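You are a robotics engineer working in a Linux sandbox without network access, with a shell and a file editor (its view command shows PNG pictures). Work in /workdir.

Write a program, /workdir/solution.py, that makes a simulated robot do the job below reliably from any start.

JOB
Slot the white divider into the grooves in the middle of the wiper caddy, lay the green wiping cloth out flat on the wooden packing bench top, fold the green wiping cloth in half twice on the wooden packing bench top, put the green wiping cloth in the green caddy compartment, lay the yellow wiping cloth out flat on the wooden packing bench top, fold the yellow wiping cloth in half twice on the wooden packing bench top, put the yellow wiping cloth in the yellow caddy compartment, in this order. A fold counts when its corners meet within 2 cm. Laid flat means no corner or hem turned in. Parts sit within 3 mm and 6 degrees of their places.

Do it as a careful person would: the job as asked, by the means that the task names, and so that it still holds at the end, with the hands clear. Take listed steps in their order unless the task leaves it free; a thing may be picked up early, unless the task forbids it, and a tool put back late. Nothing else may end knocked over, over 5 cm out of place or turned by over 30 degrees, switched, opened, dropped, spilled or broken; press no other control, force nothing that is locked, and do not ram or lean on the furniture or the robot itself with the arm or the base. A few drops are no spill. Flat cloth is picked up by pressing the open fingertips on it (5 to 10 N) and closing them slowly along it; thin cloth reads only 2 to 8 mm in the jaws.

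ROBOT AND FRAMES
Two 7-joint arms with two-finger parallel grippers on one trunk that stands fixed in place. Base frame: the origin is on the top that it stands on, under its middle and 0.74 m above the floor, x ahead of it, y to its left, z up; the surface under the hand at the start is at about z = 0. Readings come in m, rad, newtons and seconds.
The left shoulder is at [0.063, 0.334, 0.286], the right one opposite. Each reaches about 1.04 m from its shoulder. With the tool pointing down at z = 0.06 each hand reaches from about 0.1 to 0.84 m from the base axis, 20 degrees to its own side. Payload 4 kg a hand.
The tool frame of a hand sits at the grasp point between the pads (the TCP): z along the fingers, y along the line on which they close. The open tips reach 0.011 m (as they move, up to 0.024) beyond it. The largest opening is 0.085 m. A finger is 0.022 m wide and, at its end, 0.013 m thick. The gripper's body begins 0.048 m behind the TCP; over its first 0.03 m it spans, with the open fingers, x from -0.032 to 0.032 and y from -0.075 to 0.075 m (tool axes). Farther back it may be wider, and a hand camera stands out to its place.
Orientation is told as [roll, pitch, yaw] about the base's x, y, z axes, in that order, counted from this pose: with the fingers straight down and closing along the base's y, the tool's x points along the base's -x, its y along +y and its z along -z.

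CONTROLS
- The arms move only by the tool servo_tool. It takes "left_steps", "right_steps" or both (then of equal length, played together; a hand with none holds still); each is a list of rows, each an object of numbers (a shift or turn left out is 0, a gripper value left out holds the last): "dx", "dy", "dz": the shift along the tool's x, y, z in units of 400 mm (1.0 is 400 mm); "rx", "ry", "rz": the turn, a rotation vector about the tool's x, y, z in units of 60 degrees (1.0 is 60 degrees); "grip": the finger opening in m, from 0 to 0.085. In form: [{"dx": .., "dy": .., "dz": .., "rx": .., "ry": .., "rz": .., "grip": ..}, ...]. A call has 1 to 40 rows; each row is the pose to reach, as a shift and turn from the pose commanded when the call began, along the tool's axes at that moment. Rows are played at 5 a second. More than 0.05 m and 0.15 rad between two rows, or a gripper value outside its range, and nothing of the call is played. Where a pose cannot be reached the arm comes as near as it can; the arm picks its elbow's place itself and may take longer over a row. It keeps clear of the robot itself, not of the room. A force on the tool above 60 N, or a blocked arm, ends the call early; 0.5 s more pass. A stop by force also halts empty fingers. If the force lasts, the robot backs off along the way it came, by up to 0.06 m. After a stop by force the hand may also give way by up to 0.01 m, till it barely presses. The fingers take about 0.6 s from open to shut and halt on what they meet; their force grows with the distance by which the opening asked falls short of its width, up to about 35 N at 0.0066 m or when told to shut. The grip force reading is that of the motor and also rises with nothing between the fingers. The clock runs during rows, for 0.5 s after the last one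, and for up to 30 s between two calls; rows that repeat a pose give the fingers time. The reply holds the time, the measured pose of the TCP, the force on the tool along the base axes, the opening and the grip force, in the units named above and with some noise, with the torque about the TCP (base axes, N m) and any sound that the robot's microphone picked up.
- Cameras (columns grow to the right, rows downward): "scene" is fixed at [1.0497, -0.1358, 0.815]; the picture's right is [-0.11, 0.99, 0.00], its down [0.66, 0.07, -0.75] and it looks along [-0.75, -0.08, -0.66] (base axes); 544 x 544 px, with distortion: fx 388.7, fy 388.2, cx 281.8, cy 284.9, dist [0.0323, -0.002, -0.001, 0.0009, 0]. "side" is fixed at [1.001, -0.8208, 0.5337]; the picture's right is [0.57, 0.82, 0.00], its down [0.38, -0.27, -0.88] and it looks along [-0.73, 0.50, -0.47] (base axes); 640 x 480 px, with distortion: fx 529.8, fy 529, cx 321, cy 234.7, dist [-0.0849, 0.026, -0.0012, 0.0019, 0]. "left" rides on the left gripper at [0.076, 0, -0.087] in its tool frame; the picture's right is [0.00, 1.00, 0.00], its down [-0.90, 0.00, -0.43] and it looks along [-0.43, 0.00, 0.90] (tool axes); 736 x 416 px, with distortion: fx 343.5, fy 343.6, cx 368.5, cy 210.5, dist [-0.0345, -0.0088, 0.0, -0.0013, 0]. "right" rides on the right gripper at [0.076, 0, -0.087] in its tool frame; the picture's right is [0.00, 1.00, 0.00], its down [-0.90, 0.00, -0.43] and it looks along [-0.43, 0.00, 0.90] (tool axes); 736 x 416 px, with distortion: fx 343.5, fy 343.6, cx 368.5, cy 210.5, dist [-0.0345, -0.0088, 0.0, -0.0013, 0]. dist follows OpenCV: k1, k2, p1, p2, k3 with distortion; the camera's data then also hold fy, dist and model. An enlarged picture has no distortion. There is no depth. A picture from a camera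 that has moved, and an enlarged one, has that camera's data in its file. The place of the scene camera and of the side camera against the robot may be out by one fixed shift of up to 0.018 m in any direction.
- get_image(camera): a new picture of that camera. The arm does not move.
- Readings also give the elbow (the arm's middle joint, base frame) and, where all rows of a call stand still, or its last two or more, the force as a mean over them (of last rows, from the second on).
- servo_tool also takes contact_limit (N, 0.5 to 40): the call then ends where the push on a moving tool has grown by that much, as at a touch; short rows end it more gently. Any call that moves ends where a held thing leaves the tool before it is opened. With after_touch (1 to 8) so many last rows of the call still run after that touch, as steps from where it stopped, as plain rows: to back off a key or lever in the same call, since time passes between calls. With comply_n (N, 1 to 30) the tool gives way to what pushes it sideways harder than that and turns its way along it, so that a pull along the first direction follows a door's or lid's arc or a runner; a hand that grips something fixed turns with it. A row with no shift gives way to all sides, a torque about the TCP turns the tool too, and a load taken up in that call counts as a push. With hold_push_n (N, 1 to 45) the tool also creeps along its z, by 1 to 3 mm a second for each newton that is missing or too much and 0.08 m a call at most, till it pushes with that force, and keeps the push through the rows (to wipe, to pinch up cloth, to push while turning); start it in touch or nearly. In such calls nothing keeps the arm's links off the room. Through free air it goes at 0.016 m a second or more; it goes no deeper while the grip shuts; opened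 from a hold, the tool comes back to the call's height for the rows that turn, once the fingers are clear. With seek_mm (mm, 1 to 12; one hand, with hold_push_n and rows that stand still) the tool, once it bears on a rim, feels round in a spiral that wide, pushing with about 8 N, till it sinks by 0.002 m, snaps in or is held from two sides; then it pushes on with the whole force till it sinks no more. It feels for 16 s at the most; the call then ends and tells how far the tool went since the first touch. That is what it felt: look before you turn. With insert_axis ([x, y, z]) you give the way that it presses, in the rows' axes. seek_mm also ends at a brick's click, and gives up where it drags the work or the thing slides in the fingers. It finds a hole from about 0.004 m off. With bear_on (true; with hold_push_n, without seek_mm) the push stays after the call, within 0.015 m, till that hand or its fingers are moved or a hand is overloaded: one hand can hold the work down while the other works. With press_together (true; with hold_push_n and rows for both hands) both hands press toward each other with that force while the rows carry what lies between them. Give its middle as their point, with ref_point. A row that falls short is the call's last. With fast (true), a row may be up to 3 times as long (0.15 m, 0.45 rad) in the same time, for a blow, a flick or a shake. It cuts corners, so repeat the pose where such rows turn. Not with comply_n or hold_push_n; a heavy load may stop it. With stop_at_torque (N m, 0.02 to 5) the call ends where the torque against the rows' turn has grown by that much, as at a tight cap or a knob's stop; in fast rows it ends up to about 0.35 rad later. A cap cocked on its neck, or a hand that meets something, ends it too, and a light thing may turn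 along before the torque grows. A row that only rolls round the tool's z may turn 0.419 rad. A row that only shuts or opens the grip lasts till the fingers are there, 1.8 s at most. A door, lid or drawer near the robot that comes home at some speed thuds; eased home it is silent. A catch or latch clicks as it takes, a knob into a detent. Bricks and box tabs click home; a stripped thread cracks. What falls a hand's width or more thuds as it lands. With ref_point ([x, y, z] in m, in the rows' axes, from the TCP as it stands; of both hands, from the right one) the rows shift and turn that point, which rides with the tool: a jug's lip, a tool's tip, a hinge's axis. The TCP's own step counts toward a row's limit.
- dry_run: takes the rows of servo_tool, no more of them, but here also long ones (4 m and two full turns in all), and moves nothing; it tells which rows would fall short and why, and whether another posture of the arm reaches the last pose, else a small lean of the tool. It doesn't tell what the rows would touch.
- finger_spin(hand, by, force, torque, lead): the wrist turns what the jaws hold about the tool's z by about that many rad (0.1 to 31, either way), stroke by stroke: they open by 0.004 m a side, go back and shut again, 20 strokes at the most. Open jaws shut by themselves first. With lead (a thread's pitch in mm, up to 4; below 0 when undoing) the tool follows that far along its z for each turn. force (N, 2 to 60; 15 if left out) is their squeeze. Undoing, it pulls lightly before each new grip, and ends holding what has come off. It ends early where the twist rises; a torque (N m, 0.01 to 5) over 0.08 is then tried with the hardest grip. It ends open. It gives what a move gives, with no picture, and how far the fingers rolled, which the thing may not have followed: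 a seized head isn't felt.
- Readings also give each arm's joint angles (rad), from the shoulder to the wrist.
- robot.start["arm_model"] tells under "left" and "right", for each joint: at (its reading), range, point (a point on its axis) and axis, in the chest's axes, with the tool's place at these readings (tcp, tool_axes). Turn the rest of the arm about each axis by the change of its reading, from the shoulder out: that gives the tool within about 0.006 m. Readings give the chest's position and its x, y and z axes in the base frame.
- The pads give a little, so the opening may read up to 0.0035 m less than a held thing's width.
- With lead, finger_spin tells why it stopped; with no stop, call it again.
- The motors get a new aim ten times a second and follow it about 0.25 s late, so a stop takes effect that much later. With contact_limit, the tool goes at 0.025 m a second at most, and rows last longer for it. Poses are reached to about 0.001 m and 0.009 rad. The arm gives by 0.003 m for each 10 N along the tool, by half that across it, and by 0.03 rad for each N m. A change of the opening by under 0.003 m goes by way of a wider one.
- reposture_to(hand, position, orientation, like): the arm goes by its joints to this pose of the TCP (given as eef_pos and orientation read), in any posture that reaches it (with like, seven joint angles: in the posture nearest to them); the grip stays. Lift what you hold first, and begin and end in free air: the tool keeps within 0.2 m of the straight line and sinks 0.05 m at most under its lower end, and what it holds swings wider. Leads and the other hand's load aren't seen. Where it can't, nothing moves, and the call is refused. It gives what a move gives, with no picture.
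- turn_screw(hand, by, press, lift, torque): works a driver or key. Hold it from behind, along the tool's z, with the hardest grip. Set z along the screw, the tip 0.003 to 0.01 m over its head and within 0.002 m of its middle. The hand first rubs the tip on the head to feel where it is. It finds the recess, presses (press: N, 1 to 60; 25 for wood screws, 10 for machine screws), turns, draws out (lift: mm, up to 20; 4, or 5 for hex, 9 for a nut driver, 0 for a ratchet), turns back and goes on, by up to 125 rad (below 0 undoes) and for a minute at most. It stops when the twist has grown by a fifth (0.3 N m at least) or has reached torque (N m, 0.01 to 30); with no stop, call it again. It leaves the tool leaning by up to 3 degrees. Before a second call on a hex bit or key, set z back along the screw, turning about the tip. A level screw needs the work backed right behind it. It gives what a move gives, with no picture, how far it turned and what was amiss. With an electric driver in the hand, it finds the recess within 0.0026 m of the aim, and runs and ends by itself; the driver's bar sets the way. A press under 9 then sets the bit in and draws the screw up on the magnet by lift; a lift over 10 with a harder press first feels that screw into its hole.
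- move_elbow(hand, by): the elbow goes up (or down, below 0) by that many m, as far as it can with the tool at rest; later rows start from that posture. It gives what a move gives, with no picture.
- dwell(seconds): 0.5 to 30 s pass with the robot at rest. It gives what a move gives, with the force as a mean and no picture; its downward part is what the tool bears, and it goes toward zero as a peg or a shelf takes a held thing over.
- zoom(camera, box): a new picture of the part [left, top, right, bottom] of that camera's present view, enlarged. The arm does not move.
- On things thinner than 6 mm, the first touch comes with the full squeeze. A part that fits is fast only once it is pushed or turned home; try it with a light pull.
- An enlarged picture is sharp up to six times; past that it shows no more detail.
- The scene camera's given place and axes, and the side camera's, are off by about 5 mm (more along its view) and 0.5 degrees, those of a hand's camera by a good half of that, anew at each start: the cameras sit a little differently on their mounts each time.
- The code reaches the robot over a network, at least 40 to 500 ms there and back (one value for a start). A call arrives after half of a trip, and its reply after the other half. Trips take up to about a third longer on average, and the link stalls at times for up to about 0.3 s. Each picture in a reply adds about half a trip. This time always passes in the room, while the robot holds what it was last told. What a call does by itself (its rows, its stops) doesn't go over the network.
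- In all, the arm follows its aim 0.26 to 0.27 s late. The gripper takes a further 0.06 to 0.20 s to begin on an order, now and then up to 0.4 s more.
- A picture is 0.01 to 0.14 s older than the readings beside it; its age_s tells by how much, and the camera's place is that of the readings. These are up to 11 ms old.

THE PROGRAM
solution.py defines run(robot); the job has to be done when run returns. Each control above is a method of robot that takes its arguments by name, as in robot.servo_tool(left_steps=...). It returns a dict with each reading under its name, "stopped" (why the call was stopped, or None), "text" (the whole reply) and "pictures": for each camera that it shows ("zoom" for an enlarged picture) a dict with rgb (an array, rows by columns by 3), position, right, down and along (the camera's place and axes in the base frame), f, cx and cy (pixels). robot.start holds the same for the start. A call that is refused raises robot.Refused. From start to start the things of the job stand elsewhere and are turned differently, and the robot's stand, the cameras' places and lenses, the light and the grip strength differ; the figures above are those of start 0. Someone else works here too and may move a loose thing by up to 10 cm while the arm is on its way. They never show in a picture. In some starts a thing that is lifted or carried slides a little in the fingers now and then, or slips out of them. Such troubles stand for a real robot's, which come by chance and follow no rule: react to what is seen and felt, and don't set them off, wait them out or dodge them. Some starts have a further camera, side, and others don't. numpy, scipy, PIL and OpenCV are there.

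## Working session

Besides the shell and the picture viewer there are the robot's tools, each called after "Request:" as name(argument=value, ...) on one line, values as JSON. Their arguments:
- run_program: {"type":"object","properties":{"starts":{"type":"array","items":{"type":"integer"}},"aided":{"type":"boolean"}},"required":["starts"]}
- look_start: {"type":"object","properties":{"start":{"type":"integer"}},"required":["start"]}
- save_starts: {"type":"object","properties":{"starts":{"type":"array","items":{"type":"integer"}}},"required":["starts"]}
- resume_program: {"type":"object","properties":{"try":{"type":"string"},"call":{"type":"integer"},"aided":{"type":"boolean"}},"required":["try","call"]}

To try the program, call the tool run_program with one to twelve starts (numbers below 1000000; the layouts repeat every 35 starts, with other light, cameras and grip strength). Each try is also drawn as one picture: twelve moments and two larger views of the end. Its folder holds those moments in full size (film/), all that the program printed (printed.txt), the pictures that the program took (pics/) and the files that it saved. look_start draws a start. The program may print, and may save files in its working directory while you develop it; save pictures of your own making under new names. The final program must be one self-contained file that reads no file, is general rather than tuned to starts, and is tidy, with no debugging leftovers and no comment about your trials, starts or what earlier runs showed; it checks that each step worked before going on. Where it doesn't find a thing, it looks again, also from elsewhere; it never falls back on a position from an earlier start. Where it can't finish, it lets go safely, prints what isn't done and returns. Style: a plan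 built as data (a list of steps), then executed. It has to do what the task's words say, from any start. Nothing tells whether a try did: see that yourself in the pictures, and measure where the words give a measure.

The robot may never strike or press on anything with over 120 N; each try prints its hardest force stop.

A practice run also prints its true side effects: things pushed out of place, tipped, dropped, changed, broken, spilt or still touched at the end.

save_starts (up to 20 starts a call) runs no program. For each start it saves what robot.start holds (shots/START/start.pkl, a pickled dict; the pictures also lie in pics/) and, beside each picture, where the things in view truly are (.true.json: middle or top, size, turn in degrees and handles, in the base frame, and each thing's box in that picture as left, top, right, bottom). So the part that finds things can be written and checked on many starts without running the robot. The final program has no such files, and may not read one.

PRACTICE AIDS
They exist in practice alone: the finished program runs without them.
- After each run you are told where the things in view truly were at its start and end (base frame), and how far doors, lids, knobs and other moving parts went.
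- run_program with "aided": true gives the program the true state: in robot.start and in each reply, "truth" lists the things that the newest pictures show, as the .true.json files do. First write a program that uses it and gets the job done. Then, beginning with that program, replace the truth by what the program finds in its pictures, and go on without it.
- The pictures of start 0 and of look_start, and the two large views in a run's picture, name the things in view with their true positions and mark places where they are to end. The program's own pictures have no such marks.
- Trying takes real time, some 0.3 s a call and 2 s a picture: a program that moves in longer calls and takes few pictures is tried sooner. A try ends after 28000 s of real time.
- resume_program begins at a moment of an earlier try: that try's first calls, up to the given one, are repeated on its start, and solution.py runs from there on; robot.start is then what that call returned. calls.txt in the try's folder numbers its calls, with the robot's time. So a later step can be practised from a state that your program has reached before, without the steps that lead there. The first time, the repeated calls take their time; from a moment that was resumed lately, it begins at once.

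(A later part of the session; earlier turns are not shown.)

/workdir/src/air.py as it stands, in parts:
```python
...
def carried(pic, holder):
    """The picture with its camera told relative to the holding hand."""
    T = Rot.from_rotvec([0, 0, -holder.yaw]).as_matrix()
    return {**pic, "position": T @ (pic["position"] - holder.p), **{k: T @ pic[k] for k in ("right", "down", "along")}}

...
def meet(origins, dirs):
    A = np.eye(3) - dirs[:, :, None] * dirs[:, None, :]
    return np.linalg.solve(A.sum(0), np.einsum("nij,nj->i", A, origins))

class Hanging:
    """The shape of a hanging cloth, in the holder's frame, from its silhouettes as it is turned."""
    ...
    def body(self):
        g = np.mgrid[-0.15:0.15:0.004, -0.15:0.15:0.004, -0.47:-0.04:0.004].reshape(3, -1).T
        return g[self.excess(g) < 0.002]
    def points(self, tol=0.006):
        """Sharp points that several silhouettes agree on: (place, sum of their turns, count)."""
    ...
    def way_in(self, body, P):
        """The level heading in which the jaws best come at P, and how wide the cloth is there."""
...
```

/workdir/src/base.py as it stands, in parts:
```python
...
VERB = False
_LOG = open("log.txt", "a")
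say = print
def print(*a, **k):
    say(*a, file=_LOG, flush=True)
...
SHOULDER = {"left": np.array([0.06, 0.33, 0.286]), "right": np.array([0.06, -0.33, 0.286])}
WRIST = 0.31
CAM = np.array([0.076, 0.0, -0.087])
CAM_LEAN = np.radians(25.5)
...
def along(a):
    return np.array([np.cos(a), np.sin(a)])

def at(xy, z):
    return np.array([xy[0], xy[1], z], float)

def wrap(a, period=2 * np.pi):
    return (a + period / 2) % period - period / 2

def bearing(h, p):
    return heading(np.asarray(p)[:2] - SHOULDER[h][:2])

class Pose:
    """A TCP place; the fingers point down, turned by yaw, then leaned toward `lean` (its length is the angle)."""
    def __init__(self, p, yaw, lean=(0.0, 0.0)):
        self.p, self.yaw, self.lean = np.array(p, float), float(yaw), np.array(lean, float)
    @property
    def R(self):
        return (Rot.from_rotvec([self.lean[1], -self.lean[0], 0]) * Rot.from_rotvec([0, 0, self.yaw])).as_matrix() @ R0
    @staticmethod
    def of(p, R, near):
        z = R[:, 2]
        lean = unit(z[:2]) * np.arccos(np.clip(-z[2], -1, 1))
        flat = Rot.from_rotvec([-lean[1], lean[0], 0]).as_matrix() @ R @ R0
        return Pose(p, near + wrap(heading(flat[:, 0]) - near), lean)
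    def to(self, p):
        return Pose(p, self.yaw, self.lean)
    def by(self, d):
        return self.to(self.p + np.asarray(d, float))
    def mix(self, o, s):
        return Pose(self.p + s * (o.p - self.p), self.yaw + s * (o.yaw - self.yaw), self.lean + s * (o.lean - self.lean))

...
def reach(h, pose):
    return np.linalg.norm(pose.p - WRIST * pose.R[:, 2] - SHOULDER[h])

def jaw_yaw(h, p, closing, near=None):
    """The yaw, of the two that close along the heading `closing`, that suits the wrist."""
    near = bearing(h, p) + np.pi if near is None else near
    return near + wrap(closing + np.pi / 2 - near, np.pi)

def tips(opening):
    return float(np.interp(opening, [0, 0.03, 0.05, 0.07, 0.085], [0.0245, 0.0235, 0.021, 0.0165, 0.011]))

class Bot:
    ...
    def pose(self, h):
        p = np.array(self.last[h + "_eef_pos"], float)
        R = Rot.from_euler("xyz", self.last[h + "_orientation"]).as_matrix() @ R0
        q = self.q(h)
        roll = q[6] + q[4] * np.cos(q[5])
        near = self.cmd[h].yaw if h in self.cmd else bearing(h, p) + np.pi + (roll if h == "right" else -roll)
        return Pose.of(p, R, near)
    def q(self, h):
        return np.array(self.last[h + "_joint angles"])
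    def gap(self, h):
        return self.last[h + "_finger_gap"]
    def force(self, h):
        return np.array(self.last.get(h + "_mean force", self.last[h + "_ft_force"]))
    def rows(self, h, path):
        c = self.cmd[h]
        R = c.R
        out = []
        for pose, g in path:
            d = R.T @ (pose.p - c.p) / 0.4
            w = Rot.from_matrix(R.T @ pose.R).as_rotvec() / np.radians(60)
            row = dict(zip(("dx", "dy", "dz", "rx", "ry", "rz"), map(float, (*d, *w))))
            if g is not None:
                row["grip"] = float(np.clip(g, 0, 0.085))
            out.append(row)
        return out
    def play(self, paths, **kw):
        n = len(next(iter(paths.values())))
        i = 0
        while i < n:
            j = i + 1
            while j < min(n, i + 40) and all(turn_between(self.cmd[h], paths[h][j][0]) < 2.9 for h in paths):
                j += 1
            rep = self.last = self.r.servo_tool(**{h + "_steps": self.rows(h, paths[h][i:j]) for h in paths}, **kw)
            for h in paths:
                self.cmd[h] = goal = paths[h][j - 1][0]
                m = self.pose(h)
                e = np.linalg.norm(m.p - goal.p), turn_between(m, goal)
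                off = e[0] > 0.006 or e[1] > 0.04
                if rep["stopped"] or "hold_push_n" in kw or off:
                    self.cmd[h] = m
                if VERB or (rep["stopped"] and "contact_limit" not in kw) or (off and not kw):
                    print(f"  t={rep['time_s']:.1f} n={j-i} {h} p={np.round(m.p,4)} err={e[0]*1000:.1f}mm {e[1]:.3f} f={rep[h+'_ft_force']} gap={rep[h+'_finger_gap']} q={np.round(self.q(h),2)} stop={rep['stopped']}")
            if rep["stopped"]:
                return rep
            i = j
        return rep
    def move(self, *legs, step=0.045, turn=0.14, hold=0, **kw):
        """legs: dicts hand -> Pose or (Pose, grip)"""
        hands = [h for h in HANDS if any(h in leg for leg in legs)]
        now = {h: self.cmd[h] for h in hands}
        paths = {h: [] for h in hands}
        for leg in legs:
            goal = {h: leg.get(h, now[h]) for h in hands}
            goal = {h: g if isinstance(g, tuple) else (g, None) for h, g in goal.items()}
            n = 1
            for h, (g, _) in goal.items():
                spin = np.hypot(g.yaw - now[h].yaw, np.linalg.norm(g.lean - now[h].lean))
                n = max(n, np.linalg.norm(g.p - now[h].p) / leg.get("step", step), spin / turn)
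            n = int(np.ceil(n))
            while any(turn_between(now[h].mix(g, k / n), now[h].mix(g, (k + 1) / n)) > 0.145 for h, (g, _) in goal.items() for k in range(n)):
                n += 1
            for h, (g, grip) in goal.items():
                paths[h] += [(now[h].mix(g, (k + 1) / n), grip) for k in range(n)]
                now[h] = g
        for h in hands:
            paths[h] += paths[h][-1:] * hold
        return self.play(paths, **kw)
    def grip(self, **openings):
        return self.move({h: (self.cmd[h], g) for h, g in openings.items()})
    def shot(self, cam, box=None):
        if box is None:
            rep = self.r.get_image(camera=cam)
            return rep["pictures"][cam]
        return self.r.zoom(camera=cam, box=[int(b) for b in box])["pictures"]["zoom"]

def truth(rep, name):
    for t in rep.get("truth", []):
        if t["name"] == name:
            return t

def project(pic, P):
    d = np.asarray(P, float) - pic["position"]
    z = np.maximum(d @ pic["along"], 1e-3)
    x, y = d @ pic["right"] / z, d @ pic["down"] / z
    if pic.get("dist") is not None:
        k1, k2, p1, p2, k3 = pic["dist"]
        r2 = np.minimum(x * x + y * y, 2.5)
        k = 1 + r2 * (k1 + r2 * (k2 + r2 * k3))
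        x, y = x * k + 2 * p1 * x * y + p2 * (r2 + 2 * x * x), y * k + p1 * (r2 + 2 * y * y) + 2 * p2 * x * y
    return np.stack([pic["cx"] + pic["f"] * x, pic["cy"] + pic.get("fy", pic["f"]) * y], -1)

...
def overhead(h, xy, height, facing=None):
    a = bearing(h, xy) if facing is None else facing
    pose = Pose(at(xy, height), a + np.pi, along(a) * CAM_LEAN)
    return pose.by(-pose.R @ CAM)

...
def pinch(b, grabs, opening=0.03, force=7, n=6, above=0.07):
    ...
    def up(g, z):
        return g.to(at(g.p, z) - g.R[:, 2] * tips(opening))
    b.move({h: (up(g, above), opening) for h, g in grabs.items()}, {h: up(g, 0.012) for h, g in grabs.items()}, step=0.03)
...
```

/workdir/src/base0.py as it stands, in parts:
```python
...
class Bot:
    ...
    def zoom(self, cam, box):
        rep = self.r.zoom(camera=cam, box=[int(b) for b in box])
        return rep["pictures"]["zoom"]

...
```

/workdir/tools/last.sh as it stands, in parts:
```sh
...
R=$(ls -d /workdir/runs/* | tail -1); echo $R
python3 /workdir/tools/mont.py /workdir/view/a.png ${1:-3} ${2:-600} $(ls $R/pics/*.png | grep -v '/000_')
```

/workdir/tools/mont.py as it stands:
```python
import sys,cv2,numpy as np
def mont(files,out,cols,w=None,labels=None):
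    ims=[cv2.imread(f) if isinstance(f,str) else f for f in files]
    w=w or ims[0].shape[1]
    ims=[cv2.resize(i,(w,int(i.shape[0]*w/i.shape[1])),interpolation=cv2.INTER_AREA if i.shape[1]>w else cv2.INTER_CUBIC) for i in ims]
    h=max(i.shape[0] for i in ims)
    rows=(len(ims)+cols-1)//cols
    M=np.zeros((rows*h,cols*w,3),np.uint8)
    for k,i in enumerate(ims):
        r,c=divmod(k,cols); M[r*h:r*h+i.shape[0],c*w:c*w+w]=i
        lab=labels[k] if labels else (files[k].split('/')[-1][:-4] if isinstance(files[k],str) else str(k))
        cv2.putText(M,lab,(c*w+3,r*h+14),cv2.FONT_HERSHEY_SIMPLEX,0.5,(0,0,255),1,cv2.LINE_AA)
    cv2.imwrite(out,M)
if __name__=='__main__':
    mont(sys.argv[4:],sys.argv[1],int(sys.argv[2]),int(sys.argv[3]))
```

Request:
run_program(starts=[1,3,6,7], aided=true)

```text
start 1: the program ran to its end; ended at 44 s after 24 calls; force stops 0; side effects: wc green is still touched; picture: runs/007_start1/film.png
truly, at the start (base frame, m): white divider middle [0.487, 0.121, 0.018], turned 96.0 degrees; green wiping cloth middle [0.454, -0.647, 0.015]; wooden packing bench top top [0.17, -0.225, 0.0], turned -90.0 degrees; green caddy compartment top [0.44, -0.085, 0.004], turned 90.0 degrees; yellow wiping cloth middle [0.125, -0.607, 0.021]; yellow caddy compartment top [0.25, -0.085, 0.004], turned 90.0 degrees; wiper caddy middle [0.345, -0.085, 0.02], turned 90.0 degrees
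truly, at the end (base frame, m): white divider middle [0.487, 0.121, 0.018], turned 96.0 degrees; green wiping cloth middle [0.393, -0.29, 0.299]; wooden packing bench top top [0.17, -0.225, 0.0], turned -90.0 degrees; green caddy compartment top [0.44, -0.085, 0.004], turned 90.0 degrees; yellow wiping cloth middle [0.125, -0.607, 0.021]; yellow caddy compartment top [0.25, -0.085, 0.004], turned 90.0 degrees; wiper caddy middle [0.345, -0.085, 0.02], turned 90.0 degrees
truly, parts that move: filler tool head slides from 0 (shut) to 40 (open) mm: 0 at the start, 0 to 0 on the way, 0 at the end

start 3: the program ran to its end; ended at 39 s after 24 calls; force stops 0; side effects: wc green is still touched; picture: runs/007_start3/film.png
truly, at the start (base frame, m): white divider middle [0.333, 0.166, 0.018], turned -176.0 degrees; green wiping cloth middle [0.449, -0.617, 0.018]; wooden packing bench top top [0.17, -0.225, 0.0], turned -90.0 degrees; green caddy compartment top [0.44, -0.085, 0.004], turned 90.0 degrees; yellow wiping cloth middle [0.128, -0.624, 0.021]; yellow caddy compartment top [0.25, -0.085, 0.004], turned 90.0 degrees; wiper caddy middle [0.345, -0.085, 0.02], turned 90.0 degrees
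truly, at the end (base frame, m): white divider middle [0.333, 0.166, 0.018], turned -176.0 degrees; green wiping cloth middle [0.407, -0.324, 0.364]; wooden packing bench top top [0.17, -0.225, 0.0], turned -90.0 degrees; green caddy compartment top [0.44, -0.085, 0.004], turned 90.0 degrees; yellow wiping cloth middle [0.128, -0.624, 0.021]; yellow caddy compartment top [0.25, -0.085, 0.004], turned 90.0 degrees; wiper caddy middle [0.345, -0.085, 0.02], turned 90.0 degrees
truly, parts that move: filler tool head slides from 0 (shut) to 40 (open) mm: 0 at the start, 0 to 0 on the way, 0 at the end

start 6: the program crashed; ended at 44 s after 24 calls; force stops 0; side effects: none; picture: runs/007_start6/film.png
truly, at the start (base frame, m): white divider middle [0.331, 0.121, 0.018], turned 22.0 degrees; green wiping cloth middle [0.377, -0.661, 0.019]; wooden packing bench top top [0.17, -0.225, 0.0], turned -90.0 degrees; green caddy compartment top [0.44, -0.085, 0.004], turned 90.0 degrees; yellow wiping cloth middle [0.137, -0.661, 0.02]; yellow caddy compartment top [0.25, -0.085, 0.004], turned 90.0 degrees; wiper caddy middle [0.345, -0.085, 0.02], turned 90.0 degrees; white crossbar middle [0.402, -0.059, -0.199], turned 93.0 degrees; white crossbar middle [0.402, -0.007, -0.199], turned 86.0 degrees; white crossbar middle [0.402, -0.111, -0.199], turned 90.0 degrees
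truly, at the end (base frame, m): white divider middle [0.331, 0.121, 0.018], turned 22.0 degrees; green wiping cloth middle [0.376, -0.659, 0.018]; wooden packing bench top top [0.17, -0.225, 0.0], turned -90.0 degrees; green caddy compartment top [0.44, -0.085, 0.004], turned 90.0 degrees; yellow wiping cloth middle [0.137, -0.661, 0.02]; yellow caddy compartment top [0.25, -0.085, 0.004], turned 90.0 degrees; wiper caddy middle [0.345, -0.085, 0.02], turned 90.0 degrees
truly, parts that move: filler tool head slides from 0 (shut) to 40 (open) mm: 0 at the start, 0 to 0 on the way, 0 at the end
Traceback (most recent call last):
  File "solution.py", line 355, in run
    hang = Hanging(views, "green"); body = hang.body()
                                           ~~~~~~~~~^^
  File "solution.py", line 288, in body
    return g[self.excess(g) < 0.002]
             ~~~~~~~~~~~^^^
  File "solution.py", line 285, in excess
    return np.max(out, 0)
           ~~~~~~^^^^^^^^
ValueError: zero-size array to reduction operation maximum which has no identity

start 7: the program crashed; ended at 51 s after 24 calls; force stops 0; side effects: none; picture: runs/007_start7/film.png
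truly, at the start (base frame, m): white divider middle [0.409, 0.136, 0.018], turned -32.0 degrees; green wiping cloth middle [0.369, -0.745, 0.014]; wooden packing bench top top [0.17, -0.225, 0.0], turned -90.0 degrees; green caddy compartment top [0.44, -0.085, 0.004], turned 90.0 degrees; yellow wiping cloth middle [0.117, -0.687, 0.021]; yellow caddy compartment top [0.25, -0.085, 0.004], turned 90.0 degrees; wiper caddy middle [0.345, -0.085, 0.02], turned 90.0 degrees
truly, at the end (base frame, m): white divider middle [0.409, 0.136, 0.018], turned -32.0 degrees; green wiping cloth middle [0.37, -0.745, 0.014]; wooden packing bench top top [0.17, -0.225, 0.0], turned -90.0 degrees; green caddy compartment top [0.44, -0.085, 0.004], turned 90.0 degrees; yellow wiping cloth middle [0.117, -0.687, 0.021]; yellow caddy compartment top [0.25, -0.085, 0.004], turned 90.0 degrees; wiper caddy middle [0.345, -0.085, 0.02], turned 90.0 degrees
truly, parts that move: filler tool head slides from 0 (shut) to 40 (open) mm: 0 at the start, 0 to 0 on the way, 0 at the end
Traceback (most recent call last):
  File "solution.py", line 355, in run
    hang = Hanging(views, "green"); body = hang.body()
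                                           ~~~~~~~~~^^
  File "solution.py", line 288, in body
    return g[self.excess(g) < 0.002]
             ~~~~~~~~~~~^^^
  File "solution.py", line 285, in excess
    return np.max(out, 0)
           ~~~~~~^^^^^^^^
ValueError: zero-size array to reduction operation maximum which has no identity
```

```bash
cd /workdir; for d in runs/007_*; do echo $d; cat $d/log.txt; done; cat > tools/hangvis.py <<'E'
import sys,glob,pickle; sys.path.insert(0,'tools')
exec(open('src/base.py').read().replace('open("log.txt", "a")','sys.stdout')); exec(open('src/air.py').read())
from mont import mont
ims=[]
for f in sys.argv[1:]:
    views=pickle.load(open(f,'rb'))
    h=Hanging(views,'green'); pts=h.points()
    for v,(d,t) in zip(h.views,h.rays):
        im=v['rgb'][...,::-1].copy()
        for x in d: cv2.circle(im,tuple(np.int32(project(v,v['position']+x))),4,(0,255,255),1)
        for k,(P,s,n) in enumerate(pts[:5]):
            u=tuple(np.int32(project(v,P))); cv2.circle(im,u,2,(0,0,255),-1); cv2.putText(im,str(k),(u[0]+4,u[1]+10),0,0.4,(0,0,255),1)
        ims.append(im[:370,258:478])
mont(ims,'view/a.png',8,220)
E
python3 tools/hangvis.py runs/007_*/views.pkl
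```

```text
runs/007_start1
pinch right [ 0.411 -0.533  0.   ] z touch 0.0249 z 0.0258 gap 0.0025 t 18.4
[ 0.016  0.707 -0.234  1.841 -1.475  1.403  2.532] [ 0.433  0.093  0.443  1.222 -0.049  1.845 -1.838] 0.0025
lowest -0.32599999999999996 1.971034356
[-0.042 -0.045 -0.327] 0.313 1.99 2 [1.673 1.222 0.041]
[-0.003  0.068 -0.227] 0.218 1.84 2 [0.695 4.363 0.028]
2.117022667
runs/007_start3
pinch right [ 0.485 -0.657  0.   ] z touch 0.0284 z 0.0283 gap 0.0092 t 14.2
[-0.529  1.216 -1.349  1.824 -0.691  0.583  2.056] [ 0.435  0.091  0.45   1.225 -0.045  1.841 -1.831] 0.0052
lowest -0.24199999999999997 1.8434250719999998
[-0.032 -0.012 -0.205] 0.188 8.52 7 [1.188 0.873 0.034]
[ 0.063  0.027 -0.248] 0.238 7.71 6 [0.407 2.618 0.021]
[ 0.007 -0.01  -0.219] 0.199 2.44 3 [3.359 1.396 0.049]
[ 0.015  0.01  -0.228] 0.209 1.85 2 [11.293  1.745  0.05 ]
[ 0.095 -0.02  -0.1  ] 0.126 2.75 3 [0.331 2.967 0.021]
[ 0.046  0.06  -0.228] 0.221 1.76 2 [0.886 4.189 0.032]
[-0.035  0.043 -0.211] 0.198 1.67 2 [1.027 5.585 0.035]
2.444691659
runs/007_start6
pinch right [ 0.444 -0.623  0.   ] z touch 0.0252 z 0.0261 gap 0.0084 t 18.5
  t=20.1 n=15 right p=[ 0.446 -0.625  0.133] err=471.9mm 0.167 f=[0.4, -2.2, 3.9] gap=0.0003 q=[-0.31  0.62  0.53  1.67 -0.38  0.94 -1.01] stop=stopped in row 5 (right hand): the held thing left the tool; the commanded pose is now the measured one
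[ 0.112  0.689 -0.089  1.852 -1.522  1.487  2.539] [-0.314  0.628  0.531  1.67  -0.38   0.939 -1.014] 0.0003
runs/007_start7
pinch right [ 0.448 -0.708  0.   ] z touch 0.0251 z 0.0255 gap 0.0001 t 20.2
[-0.052  0.724 -0.333  1.845 -1.449  1.347  2.532] [ 0.412  0.089  0.415  1.222 -0.044  1.845 -1.848] 0.0001
```

View /workdir/view/a.png

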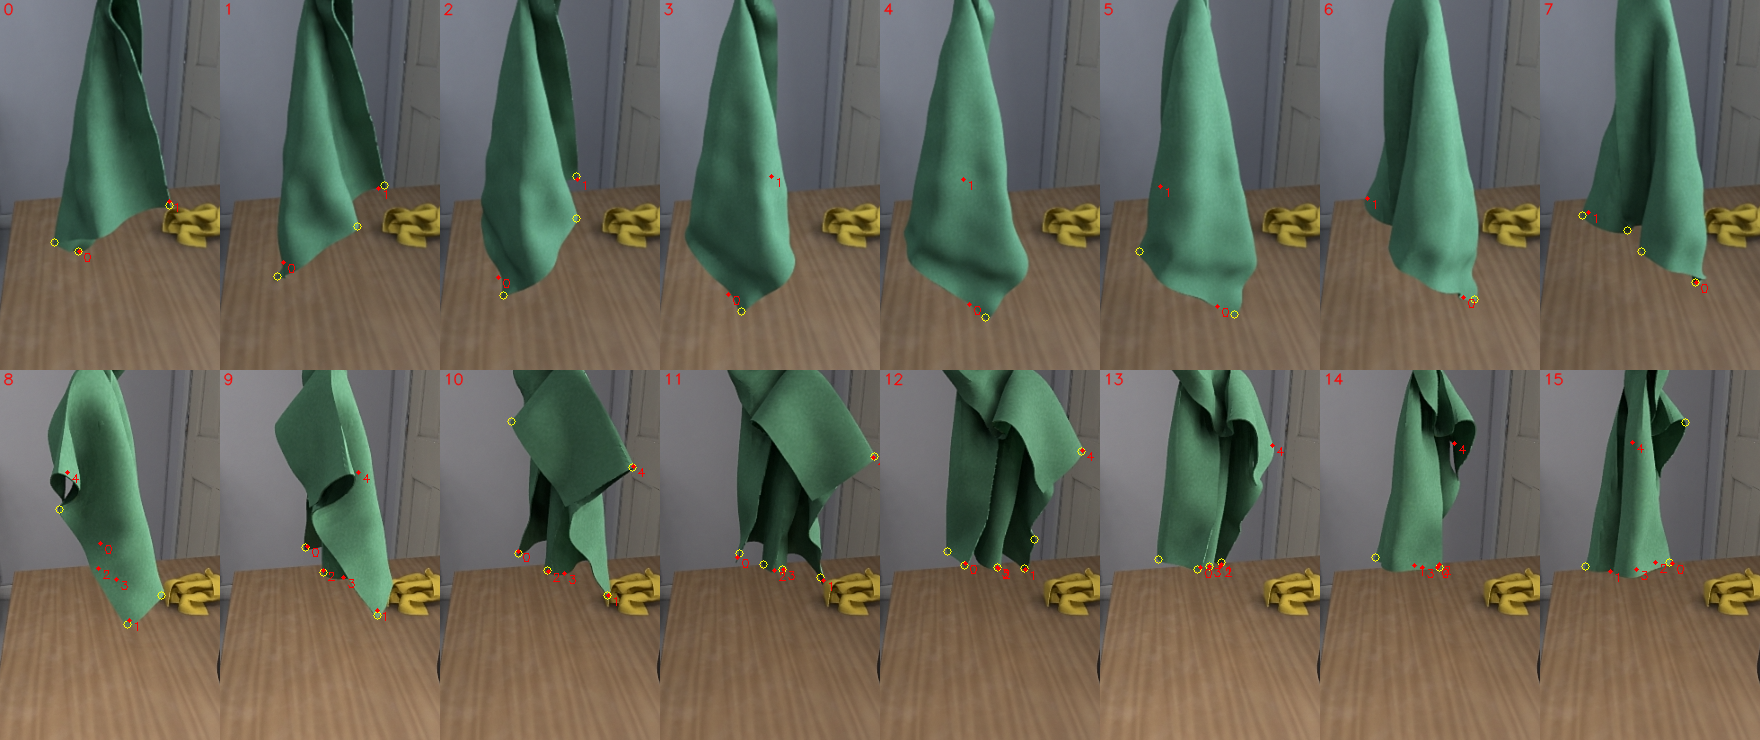

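```bash
cd /workdir; cat > tools/env.py <<'E'
import sys,glob,pickle,json; sys.path.insert(0,'/workdir/tools')
exec(open('/workdir/src/base.py').read().replace('open("log.txt", "a")','sys.stdout'))
for _f in ('air','table'):
    try: exec(open(f'/workdir/src/{_f}.py').read())
    except FileNotFoundError: pass
from mont import mont
def load(f):
    p=json.load(open(f[:-4]+'.json'))
    for k in ('position','right','down','along','dist'):
        if k in p: p[k]=np.array(p[k])
    p['rgb']=cv2.imread(f)[...,::-1].copy()
    return p
E
python3 - <<'E'
exec(open('tools/env.py').read())
views=pickle.load(open('runs/007_start1/views.pkl','rb'))
h=Hanging(views,'green')
O=np.array([v['position'] for v in views])
D=np.array([d[np.argmin(d[:,2])] for d,t in h.rays])
P=meet(O[1:7],D[1:7]); print(P)
for v,d in zip(views,D): print(project(v,P)-project(v,v['position']+d), v['position'], v['age_s'])
ims=[]
for s,t in ((1,[0.411,-0.533]),(3,[0.485,-0.657]),(6,[0.444,-0.623]),(7,[0.448,-0.708])):
    p=load(glob.glob(f'runs/007_start{s}/pics/*zoom.png')[0]); im=p['rgb'][...,::-1].copy()
    cv2.circle(im,tuple(np.int32(project(p,at(t,0)))),5,(0,0,255),1); ims.append(im[:,160:576])
mont(ims,'view/a.png',4,416)
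E
```

```text
[-0.028 -0.057 -0.34 ]
[-9.752 13.573] [ 0.342  0.032 -0.057] 0.033
[0.947 2.773] [ 0.313 -0.141 -0.058] 0.046
[-2.311  0.823] [ 0.202 -0.279 -0.058] 0.039
[-2.625 -0.169] [ 0.036 -0.342 -0.058] 0.042
[ 0.006 -0.458] [-0.138 -0.315 -0.058] 0.018
[-0.337 -2.468] [-0.276 -0.206 -0.058] 0.027
[-0.496 -0.958] [-0.341 -0.039 -0.058] 0.04
[ 3.381 -1.797] [-0.316  0.136 -0.058] 0.023
```

View /workdir/view/a.png

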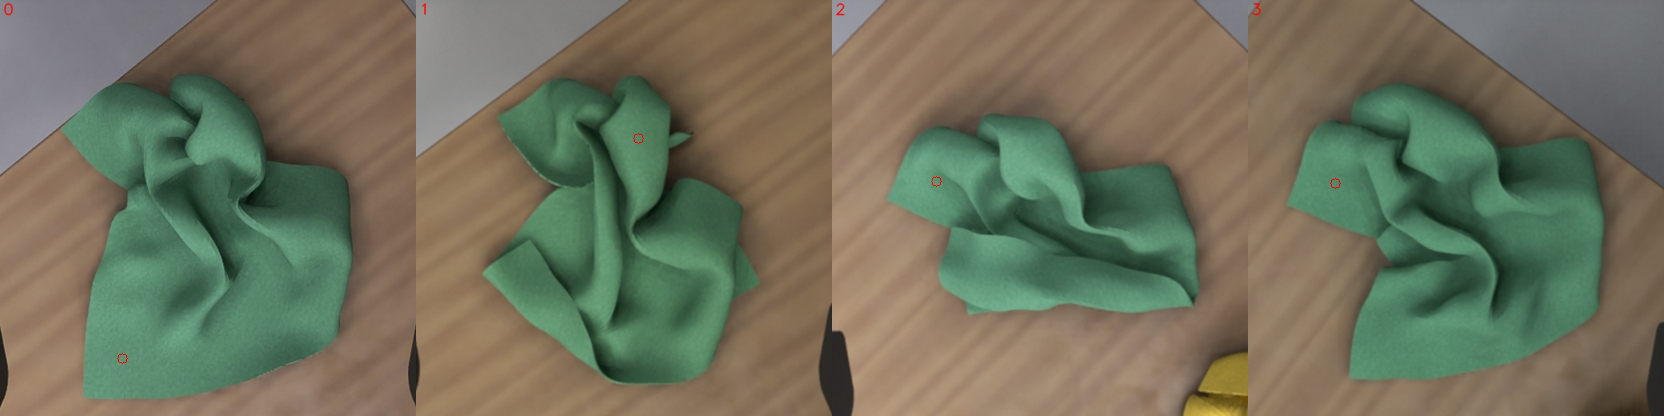

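```bash
cd /workdir; cat > src/exp6.py <<'E'
def run(robot):
    b = Bot(robot)
    y0 = -0.178
    H = np.array([0.40, y0 - 0.13, 0.48])
    a0 = bearing("right", H) + np.pi
    way = np.radians(-100)
    views = []
    for k in range(7, -1, -1):
        b.move({"right": Pose(H, a0 - 1.9 + k * 0.52)}, hold=2)
        views.append(carried(b.shot("left"), b.pose("right")))
    hang = Hanging(views, "green"); body = hang.body()
    pts = hang.points()
    for P, sc, n in pts:
        print(P, round(np.linalg.norm(P + [0, 0, 0.02]), 3), round(sc, 2), n, np.array(hang.way_in(body, P)))
    P = min(pts, key=lambda p: abs(np.linalg.norm(p[0] + [0, 0, 0.02]) - 0.22))[0]
    a = hang.way_in(body, P)[1]
    yaw = a0 + wrap(way - a - a0)
    W = H + Rot.from_rotvec([0, 0, yaw]).apply(P)
    grab = Pose(W + [0, 0, 0.01] + at(along(way), 0) * 0.002, way + np.pi, along(way) * np.radians(80))
    b.move({"right": Pose(H, yaw), "left": (grab.by(-0.08 * grab.R[:, 2]), 0.045)}, hold=2)
    b.shot("left")
    b.move({"left": grab}, step=0.02)
    b.shot("left")
    b.grip(left=0)
    print("gap", b.gap("left"), b.q("left"), b.q("right"))
    b.shot("left")
    dist = np.linalg.norm(P + [0, 0, 0.02])
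    yc = y0 - 0.19
    ry = yaw + wrap(np.pi / 2 - yaw, np.pi)
    L = Pose([0.5, yc + dist / 2 - 0.03, 0.36], np.pi / 2, [0, -0.35]); R = Pose([0.5, yc - dist / 2 + 0.03, 0.36], ry)
    b.move({"left": L, "right": R}, step=0.03)
    b.shot("side"); b.shot("scene")
    b.move({"left": L.by([0, 0.06, 0]), "right": R.by([0, -0.06, 0])}, contact_limit=3)
    print("stretch", b.last["stopped"], b.cmd["left"].p, b.cmd["right"].p, b.force("left"), b.force("right"), b.gap("left"), b.gap("right"))
    b.shot("scene")
    L, R = b.cmd["left"].by([0, -0.003, 0]), b.cmd["right"].by([0, 0.003, 0])
    def both(x, z): return {"left": L.to([x, L.p[1], z]), "right": R.to([x, R.p[1], z])}
    b.move(both(0.58, 0.33), both(0.30, 0.06), both(0.25, 0.03), step=0.03)
    b.shot("scene")
    b.grip(left=0.035, right=0.035)
    b.move(both(0.23, 0.12))
    b.move({"left": Pose([0.4, 0.1, 0.3], np.pi * 0.75), "right": (overhead("right", [0.36, yc], 0.45, 0.0), 0.085)})
    b.shot("right", [118, 50, 618, 350])
    print(truth(b.last, "green wiping cloth"))
E
cat src/base.py src/air.py src/exp6.py > solution.py
```

```text
(no output)
```

Request:
resume_program(try="007_start1", call=24, aided=true)

```text
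start 1: the program ran to its end; ended at 81 s after 33 calls; force stops 0; side effects: none; picture: runs/008_start1/film.png
truly, at the start (base frame, m): white divider middle [0.487, 0.121, 0.018], turned 96.0 degrees; green wiping cloth middle [0.454, -0.647, 0.015]; wooden packing bench top top [0.17, -0.225, 0.0], turned -90.0 degrees; green caddy compartment top [0.44, -0.085, 0.004], turned 90.0 degrees; yellow wiping cloth middle [0.125, -0.607, 0.021]; yellow caddy compartment top [0.25, -0.085, 0.004], turned 90.0 degrees; wiper caddy middle [0.345, -0.085, 0.02], turned 90.0 degrees
truly, at the end (base frame, m): white divider middle [0.487, 0.121, 0.018], turned 96.0 degrees; green wiping cloth middle [0.5, -0.42, 0.016]; wooden packing bench top top [0.17, -0.225, 0.0], turned -90.0 degrees; green caddy compartment top [0.44, -0.085, 0.004], turned 90.0 degrees; yellow wiping cloth middle [0.125, -0.607, 0.021]; yellow caddy compartment top [0.25, -0.085, 0.004], turned 90.0 degrees; wiper caddy middle [0.345, -0.085, 0.02], turned 90.0 degrees
truly, parts that move: filler tool head slides from 0 (shut) to 40 (open) mm: 0 at the start, 0 to 0 on the way, 0 at the end
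```

```bash
cd /workdir; R=$(ls -d runs/* | tail -1); echo $R; cat $R/log.txt; python3 tools/mont.py view/a.png 4 480 $(ls $R/pics/*.png | tail -8)
```

```text
runs/008_start1
[ 0.011  0.062 -0.236] 0.225 2.95 3 [1.026 4.189 0.036]
[ 0.017  0.014 -0.262] 0.243 1.66 2 [2.557 3.665 0.049]
[ 0.005  0.03  -0.259] 0.241 1.64 3 [4.548 4.014 0.047]
gap 0.0117 [ 0.433  0.852 -0.302  1.761 -1.792  1.007  2.665] [ 0.489  0.091  0.49   1.216 -0.037  1.848 -2.796]
  t=68.4 n=9 left p=[ 0.491 -0.282  0.351] err=12.6mm 0.094 f=[0.4, -0.7, -0.5] gap=0.012 q=[ 0.84  1.06  0.5   0.04 -0.8   1.72  0.66] stop=None
stretch stopped in row 2 (left hand): the force on the tool changed by as much as was asked; the commanded pose now lies on the row's line, as far along as the tool got [ 0.493 -0.261  0.356] [ 0.5   -0.474  0.361] [ 0.5 -2.4 -0.7] [0.5 1.4 0.1] 0.012 0.0025
  t=72.8 n=19 left p=[ 0.504 -0.259  0.351] err=409.7mm 0.006 f=[-0.3, -3.0, -0.6] gap=0.012 q=[ 0.82  1.05  0.56  0.04 -0.84  1.76  0.68] stop=None
  t=72.8 n=19 right p=[ 0.52  -0.473  0.354] err=421.8mm 0.005 f=[-0.4, 3.3, 0.4] gap=0.0025 q=[-0.03  0.42  0.45  1.2  -0.18  1.56 -1.11] stop=None
{'name': 'green wiping cloth', 'centre': [0.5, -0.42, 0.016], 'corners': [[0.532, -0.505, 0.001], [0.533, -0.3, 0.001], [0.426, -0.317, 0.006], [0.474, -0.536, 0.006]], 'top_z': 0.071}
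```

View /workdir/view/a.png

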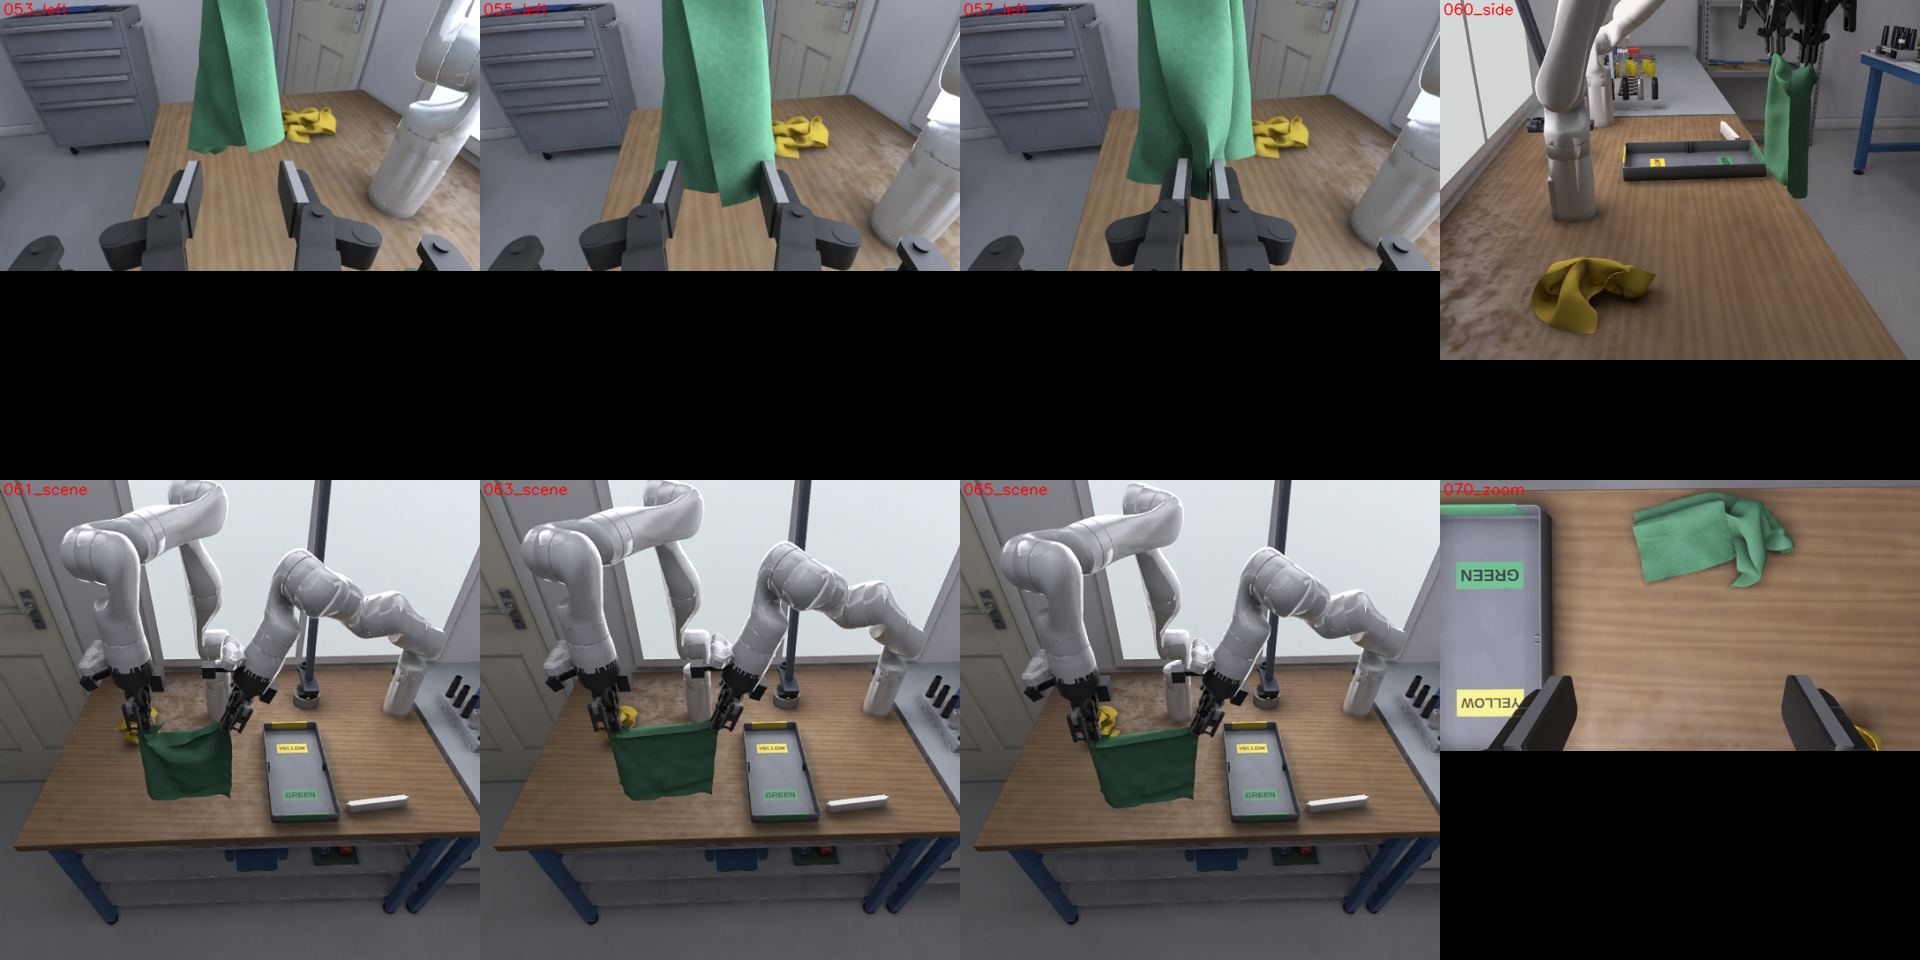

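```bash
cd /workdir; grep -n "" runs/008_start1/calls.txt | sed -n '44,52p' | cut -d: -f2-; python3 - <<'E'
s=open('src/base.py').read()
s=s.replace('''def jaw_yaw(''','''def within_reach(h, pose, way=None):
    """The pose, leaned out or in just so far that the wrist is in the arm's range."""
    way = along(bearing(h, pose.p)) if way is None else way
    for extra in np.arange(0, 1.2, 0.02):
        for sign in (1, -1):
            trial = Pose(pose.p, pose.yaw, pose.lean + sign * extra * way)
            if 0.275 < reach(h, trial) < 0.70:
                return trial
    return pose

def jaw_yaw(''')
s=s.replace('''            if rep["stopped"]:
                return rep
            i = j''','''                if not rep["stopped"] and not kw and (e[0] > 0.02 or e[1] > 0.2):
                    raise RuntimeError("fell short: " + rep["text"][-300:])
            if rep["stopped"]:
                return rep
            i = j''')
open('src/base.py','w').write(s)
E
cat > src/exp7.py <<'E'
def run(robot):
    b = Bot(robot)
    yc = -0.368
    L, R = b.cmd["left"].by([0, -0.004, 0]), b.cmd["right"].by([0, 0.004, 0])
    def both(x, z): return {"left": within_reach("left", L.to([x, L.p[1], z])), "right": within_reach("right", R.to([x, R.p[1], z]))}
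    b.move(both(0.56, 0.29), both(0.33, 0.06), both(0.27, 0.03), step=0.03)
    print(b.q("left"), b.q("right"))
    b.shot("scene")
    b.grip(left=0.035, right=0.035)
    b.move(both(0.25, 0.12))
    b.move({"left": Pose([0.4, 0.1, 0.3], np.pi * 0.75), "right": (overhead("right", [0.36, yc], 0.45, 0.0), 0.085)})
    b.shot("right", [118, 50, 618, 350])
    print(truth(b.last, "green wiping cloth"))
E
cat src/base.py src/air.py src/exp7.py > solution.py
```

```text
44 62.7 s get_image
45 64.6 s servo_tool
46 64.8 s get_image
47 68.4 s servo_tool
48 68.6 s get_image
49 68.9 s get_image
50 71.1 s servo_tool
51 71.3 s get_image
52 72.8 s servo_tool
```

Request:
resume_program(try="008_start1", call=51, aided=true)

```text
start 1: the program ran to its end; ended at 83 s after 6 calls; force stops 0; side effects: none; picture: runs/009_start1/film.png
truly, at the start (base frame, m): white divider middle [0.487, 0.121, 0.018], turned 96.0 degrees; green wiping cloth middle [0.454, -0.647, 0.015]; wooden packing bench top top [0.17, -0.225, 0.0], turned -90.0 degrees; green caddy compartment top [0.44, -0.085, 0.004], turned 90.0 degrees; yellow wiping cloth middle [0.125, -0.607, 0.021]; yellow caddy compartment top [0.25, -0.085, 0.004], turned 90.0 degrees; wiper caddy middle [0.345, -0.085, 0.02], turned 90.0 degrees
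truly, at the end (base frame, m): white divider middle [0.487, 0.121, 0.018], turned 96.0 degrees; green wiping cloth middle [0.41, -0.549, 0.013]; wooden packing bench top top [0.17, -0.225, 0.0], turned -90.0 degrees; green caddy compartment top [0.44, -0.085, 0.004], turned 90.0 degrees; yellow wiping cloth middle [0.125, -0.607, 0.021]; yellow caddy compartment top [0.25, -0.085, 0.004], turned 90.0 degrees; wiper caddy middle [0.345, -0.085, 0.02], turned 90.0 degrees
```

```bash
cd /workdir; R=$(ls -d runs/* | tail -1); echo $R; cat $R/log.txt; tail -1 $R/calls.txt; python3 tools/mont.py view/a.png 2 736 $(ls $R/pics/*.png | tail -2)
```

```text
runs/009_start1
[ 1.429  0.867  0.482  1.677 -1.07   0.574  1.307] [-0.564  0.532  0.187  2.417 -0.45   0.215 -0.401]
{'name': 'green wiping cloth', 'centre': [0.41, -0.549, 0.013], 'corners': [[0.526, -0.586, 0.001], [0.5, -0.499, 0.012], [0.239, -0.484, 0.021], [0.288, -0.552, 0.009]], 'top_z': 0.035}
57 83.0 s zoom
```

View /workdir/view/a.png

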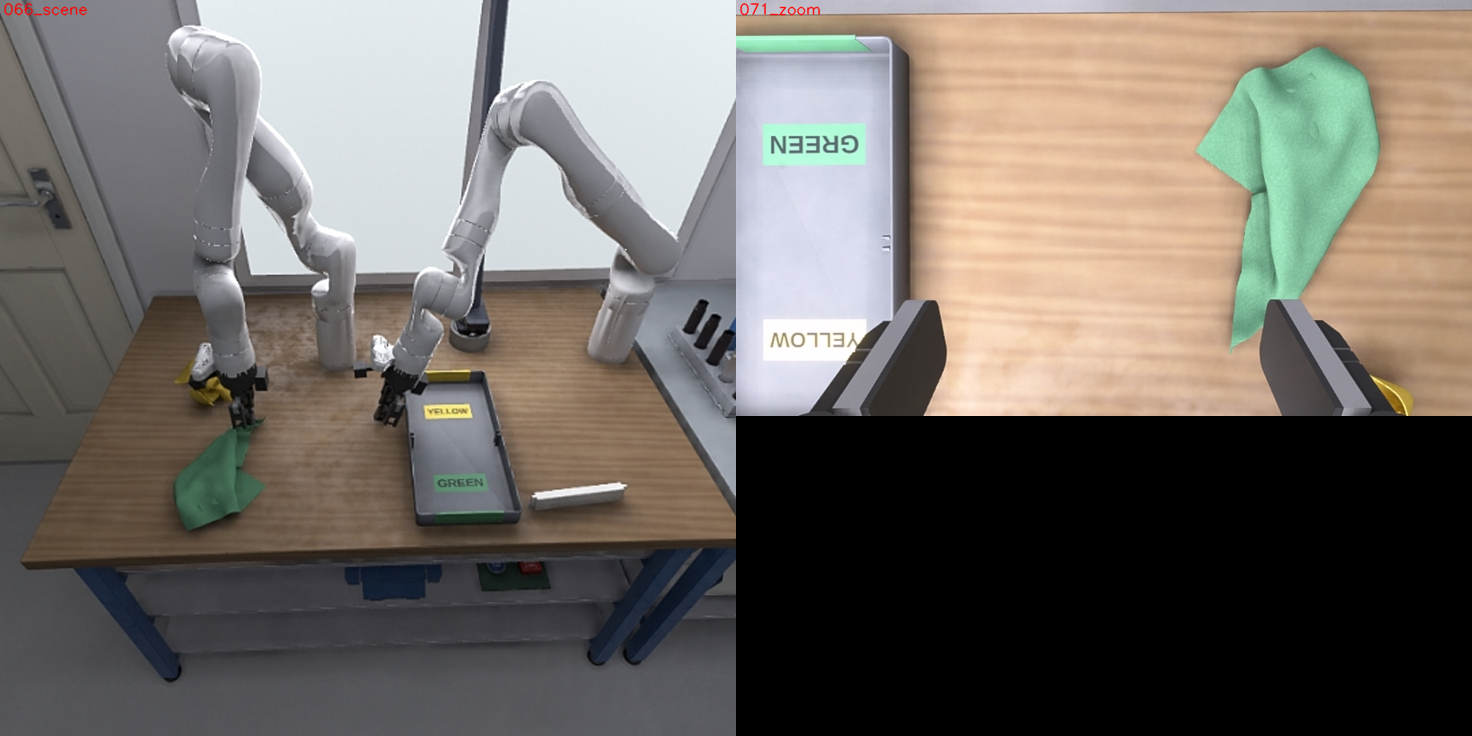

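```bash
cd /workdir; python3 - <<'E'
s=open('src/base.py').read()
s=s.replace('WRIST = 0.31\nCAM = np.array([0.076, 0.0, -0.087])','TIP = 0.024\nWRIST = 0.31 + TIP\nCAM = np.array([0.076, 0.0, -0.087 - TIP])')
s=s.replace('''        q = self.q(h)
        roll''','''        p += TIP * R[:, 2]
        q = self.q(h)
        roll''')
s=s.replace('d = R.T @ (pose.p - c.p) / 0.4','d = R.T @ (pose.tcp - c.tcp) / 0.4')
s=s.replace('''    @staticmethod
    def of(''','''    @property
    def tcp(self):
        return self.p - TIP * self.R[:, 2]
    @staticmethod
    def of(''')
s=s.replace('return g.to(at(g.p, z) - g.R[:, 2] * tips(opening))','return g.to(at(g.p, z) + g.R[:, 2] * (TIP - tips(opening)))')
s=s.replace("step=0.045","step=0.044")
open('src/base.py','w').write(s)
E
cat > src/exp7.py <<'E'
def run(robot):
    b = Bot(robot)
    yc = -0.368
    L, R = b.cmd["left"].by([0, -0.009, 0]), b.cmd["right"].by([0, 0.009, 0])
    def both(x, z): return {"left": within_reach("left", L.to([x, L.p[1], z])), "right": within_reach("right", R.to([x, R.p[1], z]))}
    b.move(both(0.5, 0.33))
    b.shot("left", [268, 150, 468, 350]);  print(b.gap("left"))
    b.move(both(0.56, 0.27), both(0.33, 0.04), both(0.27, 0.008), step=0.03)
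    print(b.q("left"), b.q("right"), b.gap("left"))
    b.shot("scene")
    b.grip(left=0.035, right=0.035)
    b.move(both(0.25, 0.1))
    b.move({"left": Pose([0.4, 0.1, 0.3], np.pi * 0.75), "right": (overhead("right", [0.36, yc], 0.45, 0.0), 0.085)})
    b.shot("right", [118, 50, 618, 350])
    print(truth(b.last, "green wiping cloth"))
E
cat src/base.py src/air.py src/exp7.py > solution.py
```

```text
(no output)
```

Request:
resume_program(try="008_start1", call=51, aided=true)

```text
start 1: the program ran to its end; ended at 85 s after 8 calls; force stops 0; side effects: none; picture: runs/010_start1/film.png
truly, at the start (base frame, m): white divider middle [0.487, 0.121, 0.018], turned 96.0 degrees; green wiping cloth middle [0.454, -0.647, 0.015]; wooden packing bench top top [0.17, -0.225, 0.0], turned -90.0 degrees; green caddy compartment top [0.44, -0.085, 0.004], turned 90.0 degrees; yellow wiping cloth middle [0.125, -0.607, 0.021]; yellow caddy compartment top [0.25, -0.085, 0.004], turned 90.0 degrees; wiper caddy middle [0.345, -0.085, 0.02], turned 90.0 degrees
truly, at the end (base frame, m): white divider middle [0.487, 0.121, 0.018], turned 96.0 degrees; green wiping cloth middle [0.411, -0.542, 0.013]; wooden packing bench top top [0.17, -0.225, 0.0], turned -90.0 degrees; green caddy compartment top [0.44, -0.085, 0.004], turned 90.0 degrees; yellow wiping cloth middle [0.125, -0.607, 0.021]; yellow caddy compartment top [0.25, -0.085, 0.004], turned 90.0 degrees; wiper caddy middle [0.345, -0.085, 0.02], turned 90.0 degrees
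```

```bash
cd /workdir; R=$(ls -d runs/* | tail -1); echo $R; cat $R/log.txt; tail -1 $R/calls.txt; python3 tools/mont.py view/a.png 3 600 $(ls $R/pics/*.png | tail -3)
```

```text
runs/010_start1
0.0
[ 1.435  0.873  0.485  1.665 -1.066  0.578  1.297] [-0.546  0.527  0.188  2.426 -0.45   0.215 -0.419] 0.0
{'name': 'green wiping cloth', 'centre': [0.411, -0.542, 0.013], 'corners': [[0.526, -0.526, 0.012], [0.245, -0.48, 0.013], [0.245, -0.48, 0.013], [0.456, -0.625, 0.026]], 'top_z': 0.04}
59 84.7 s zoom
```

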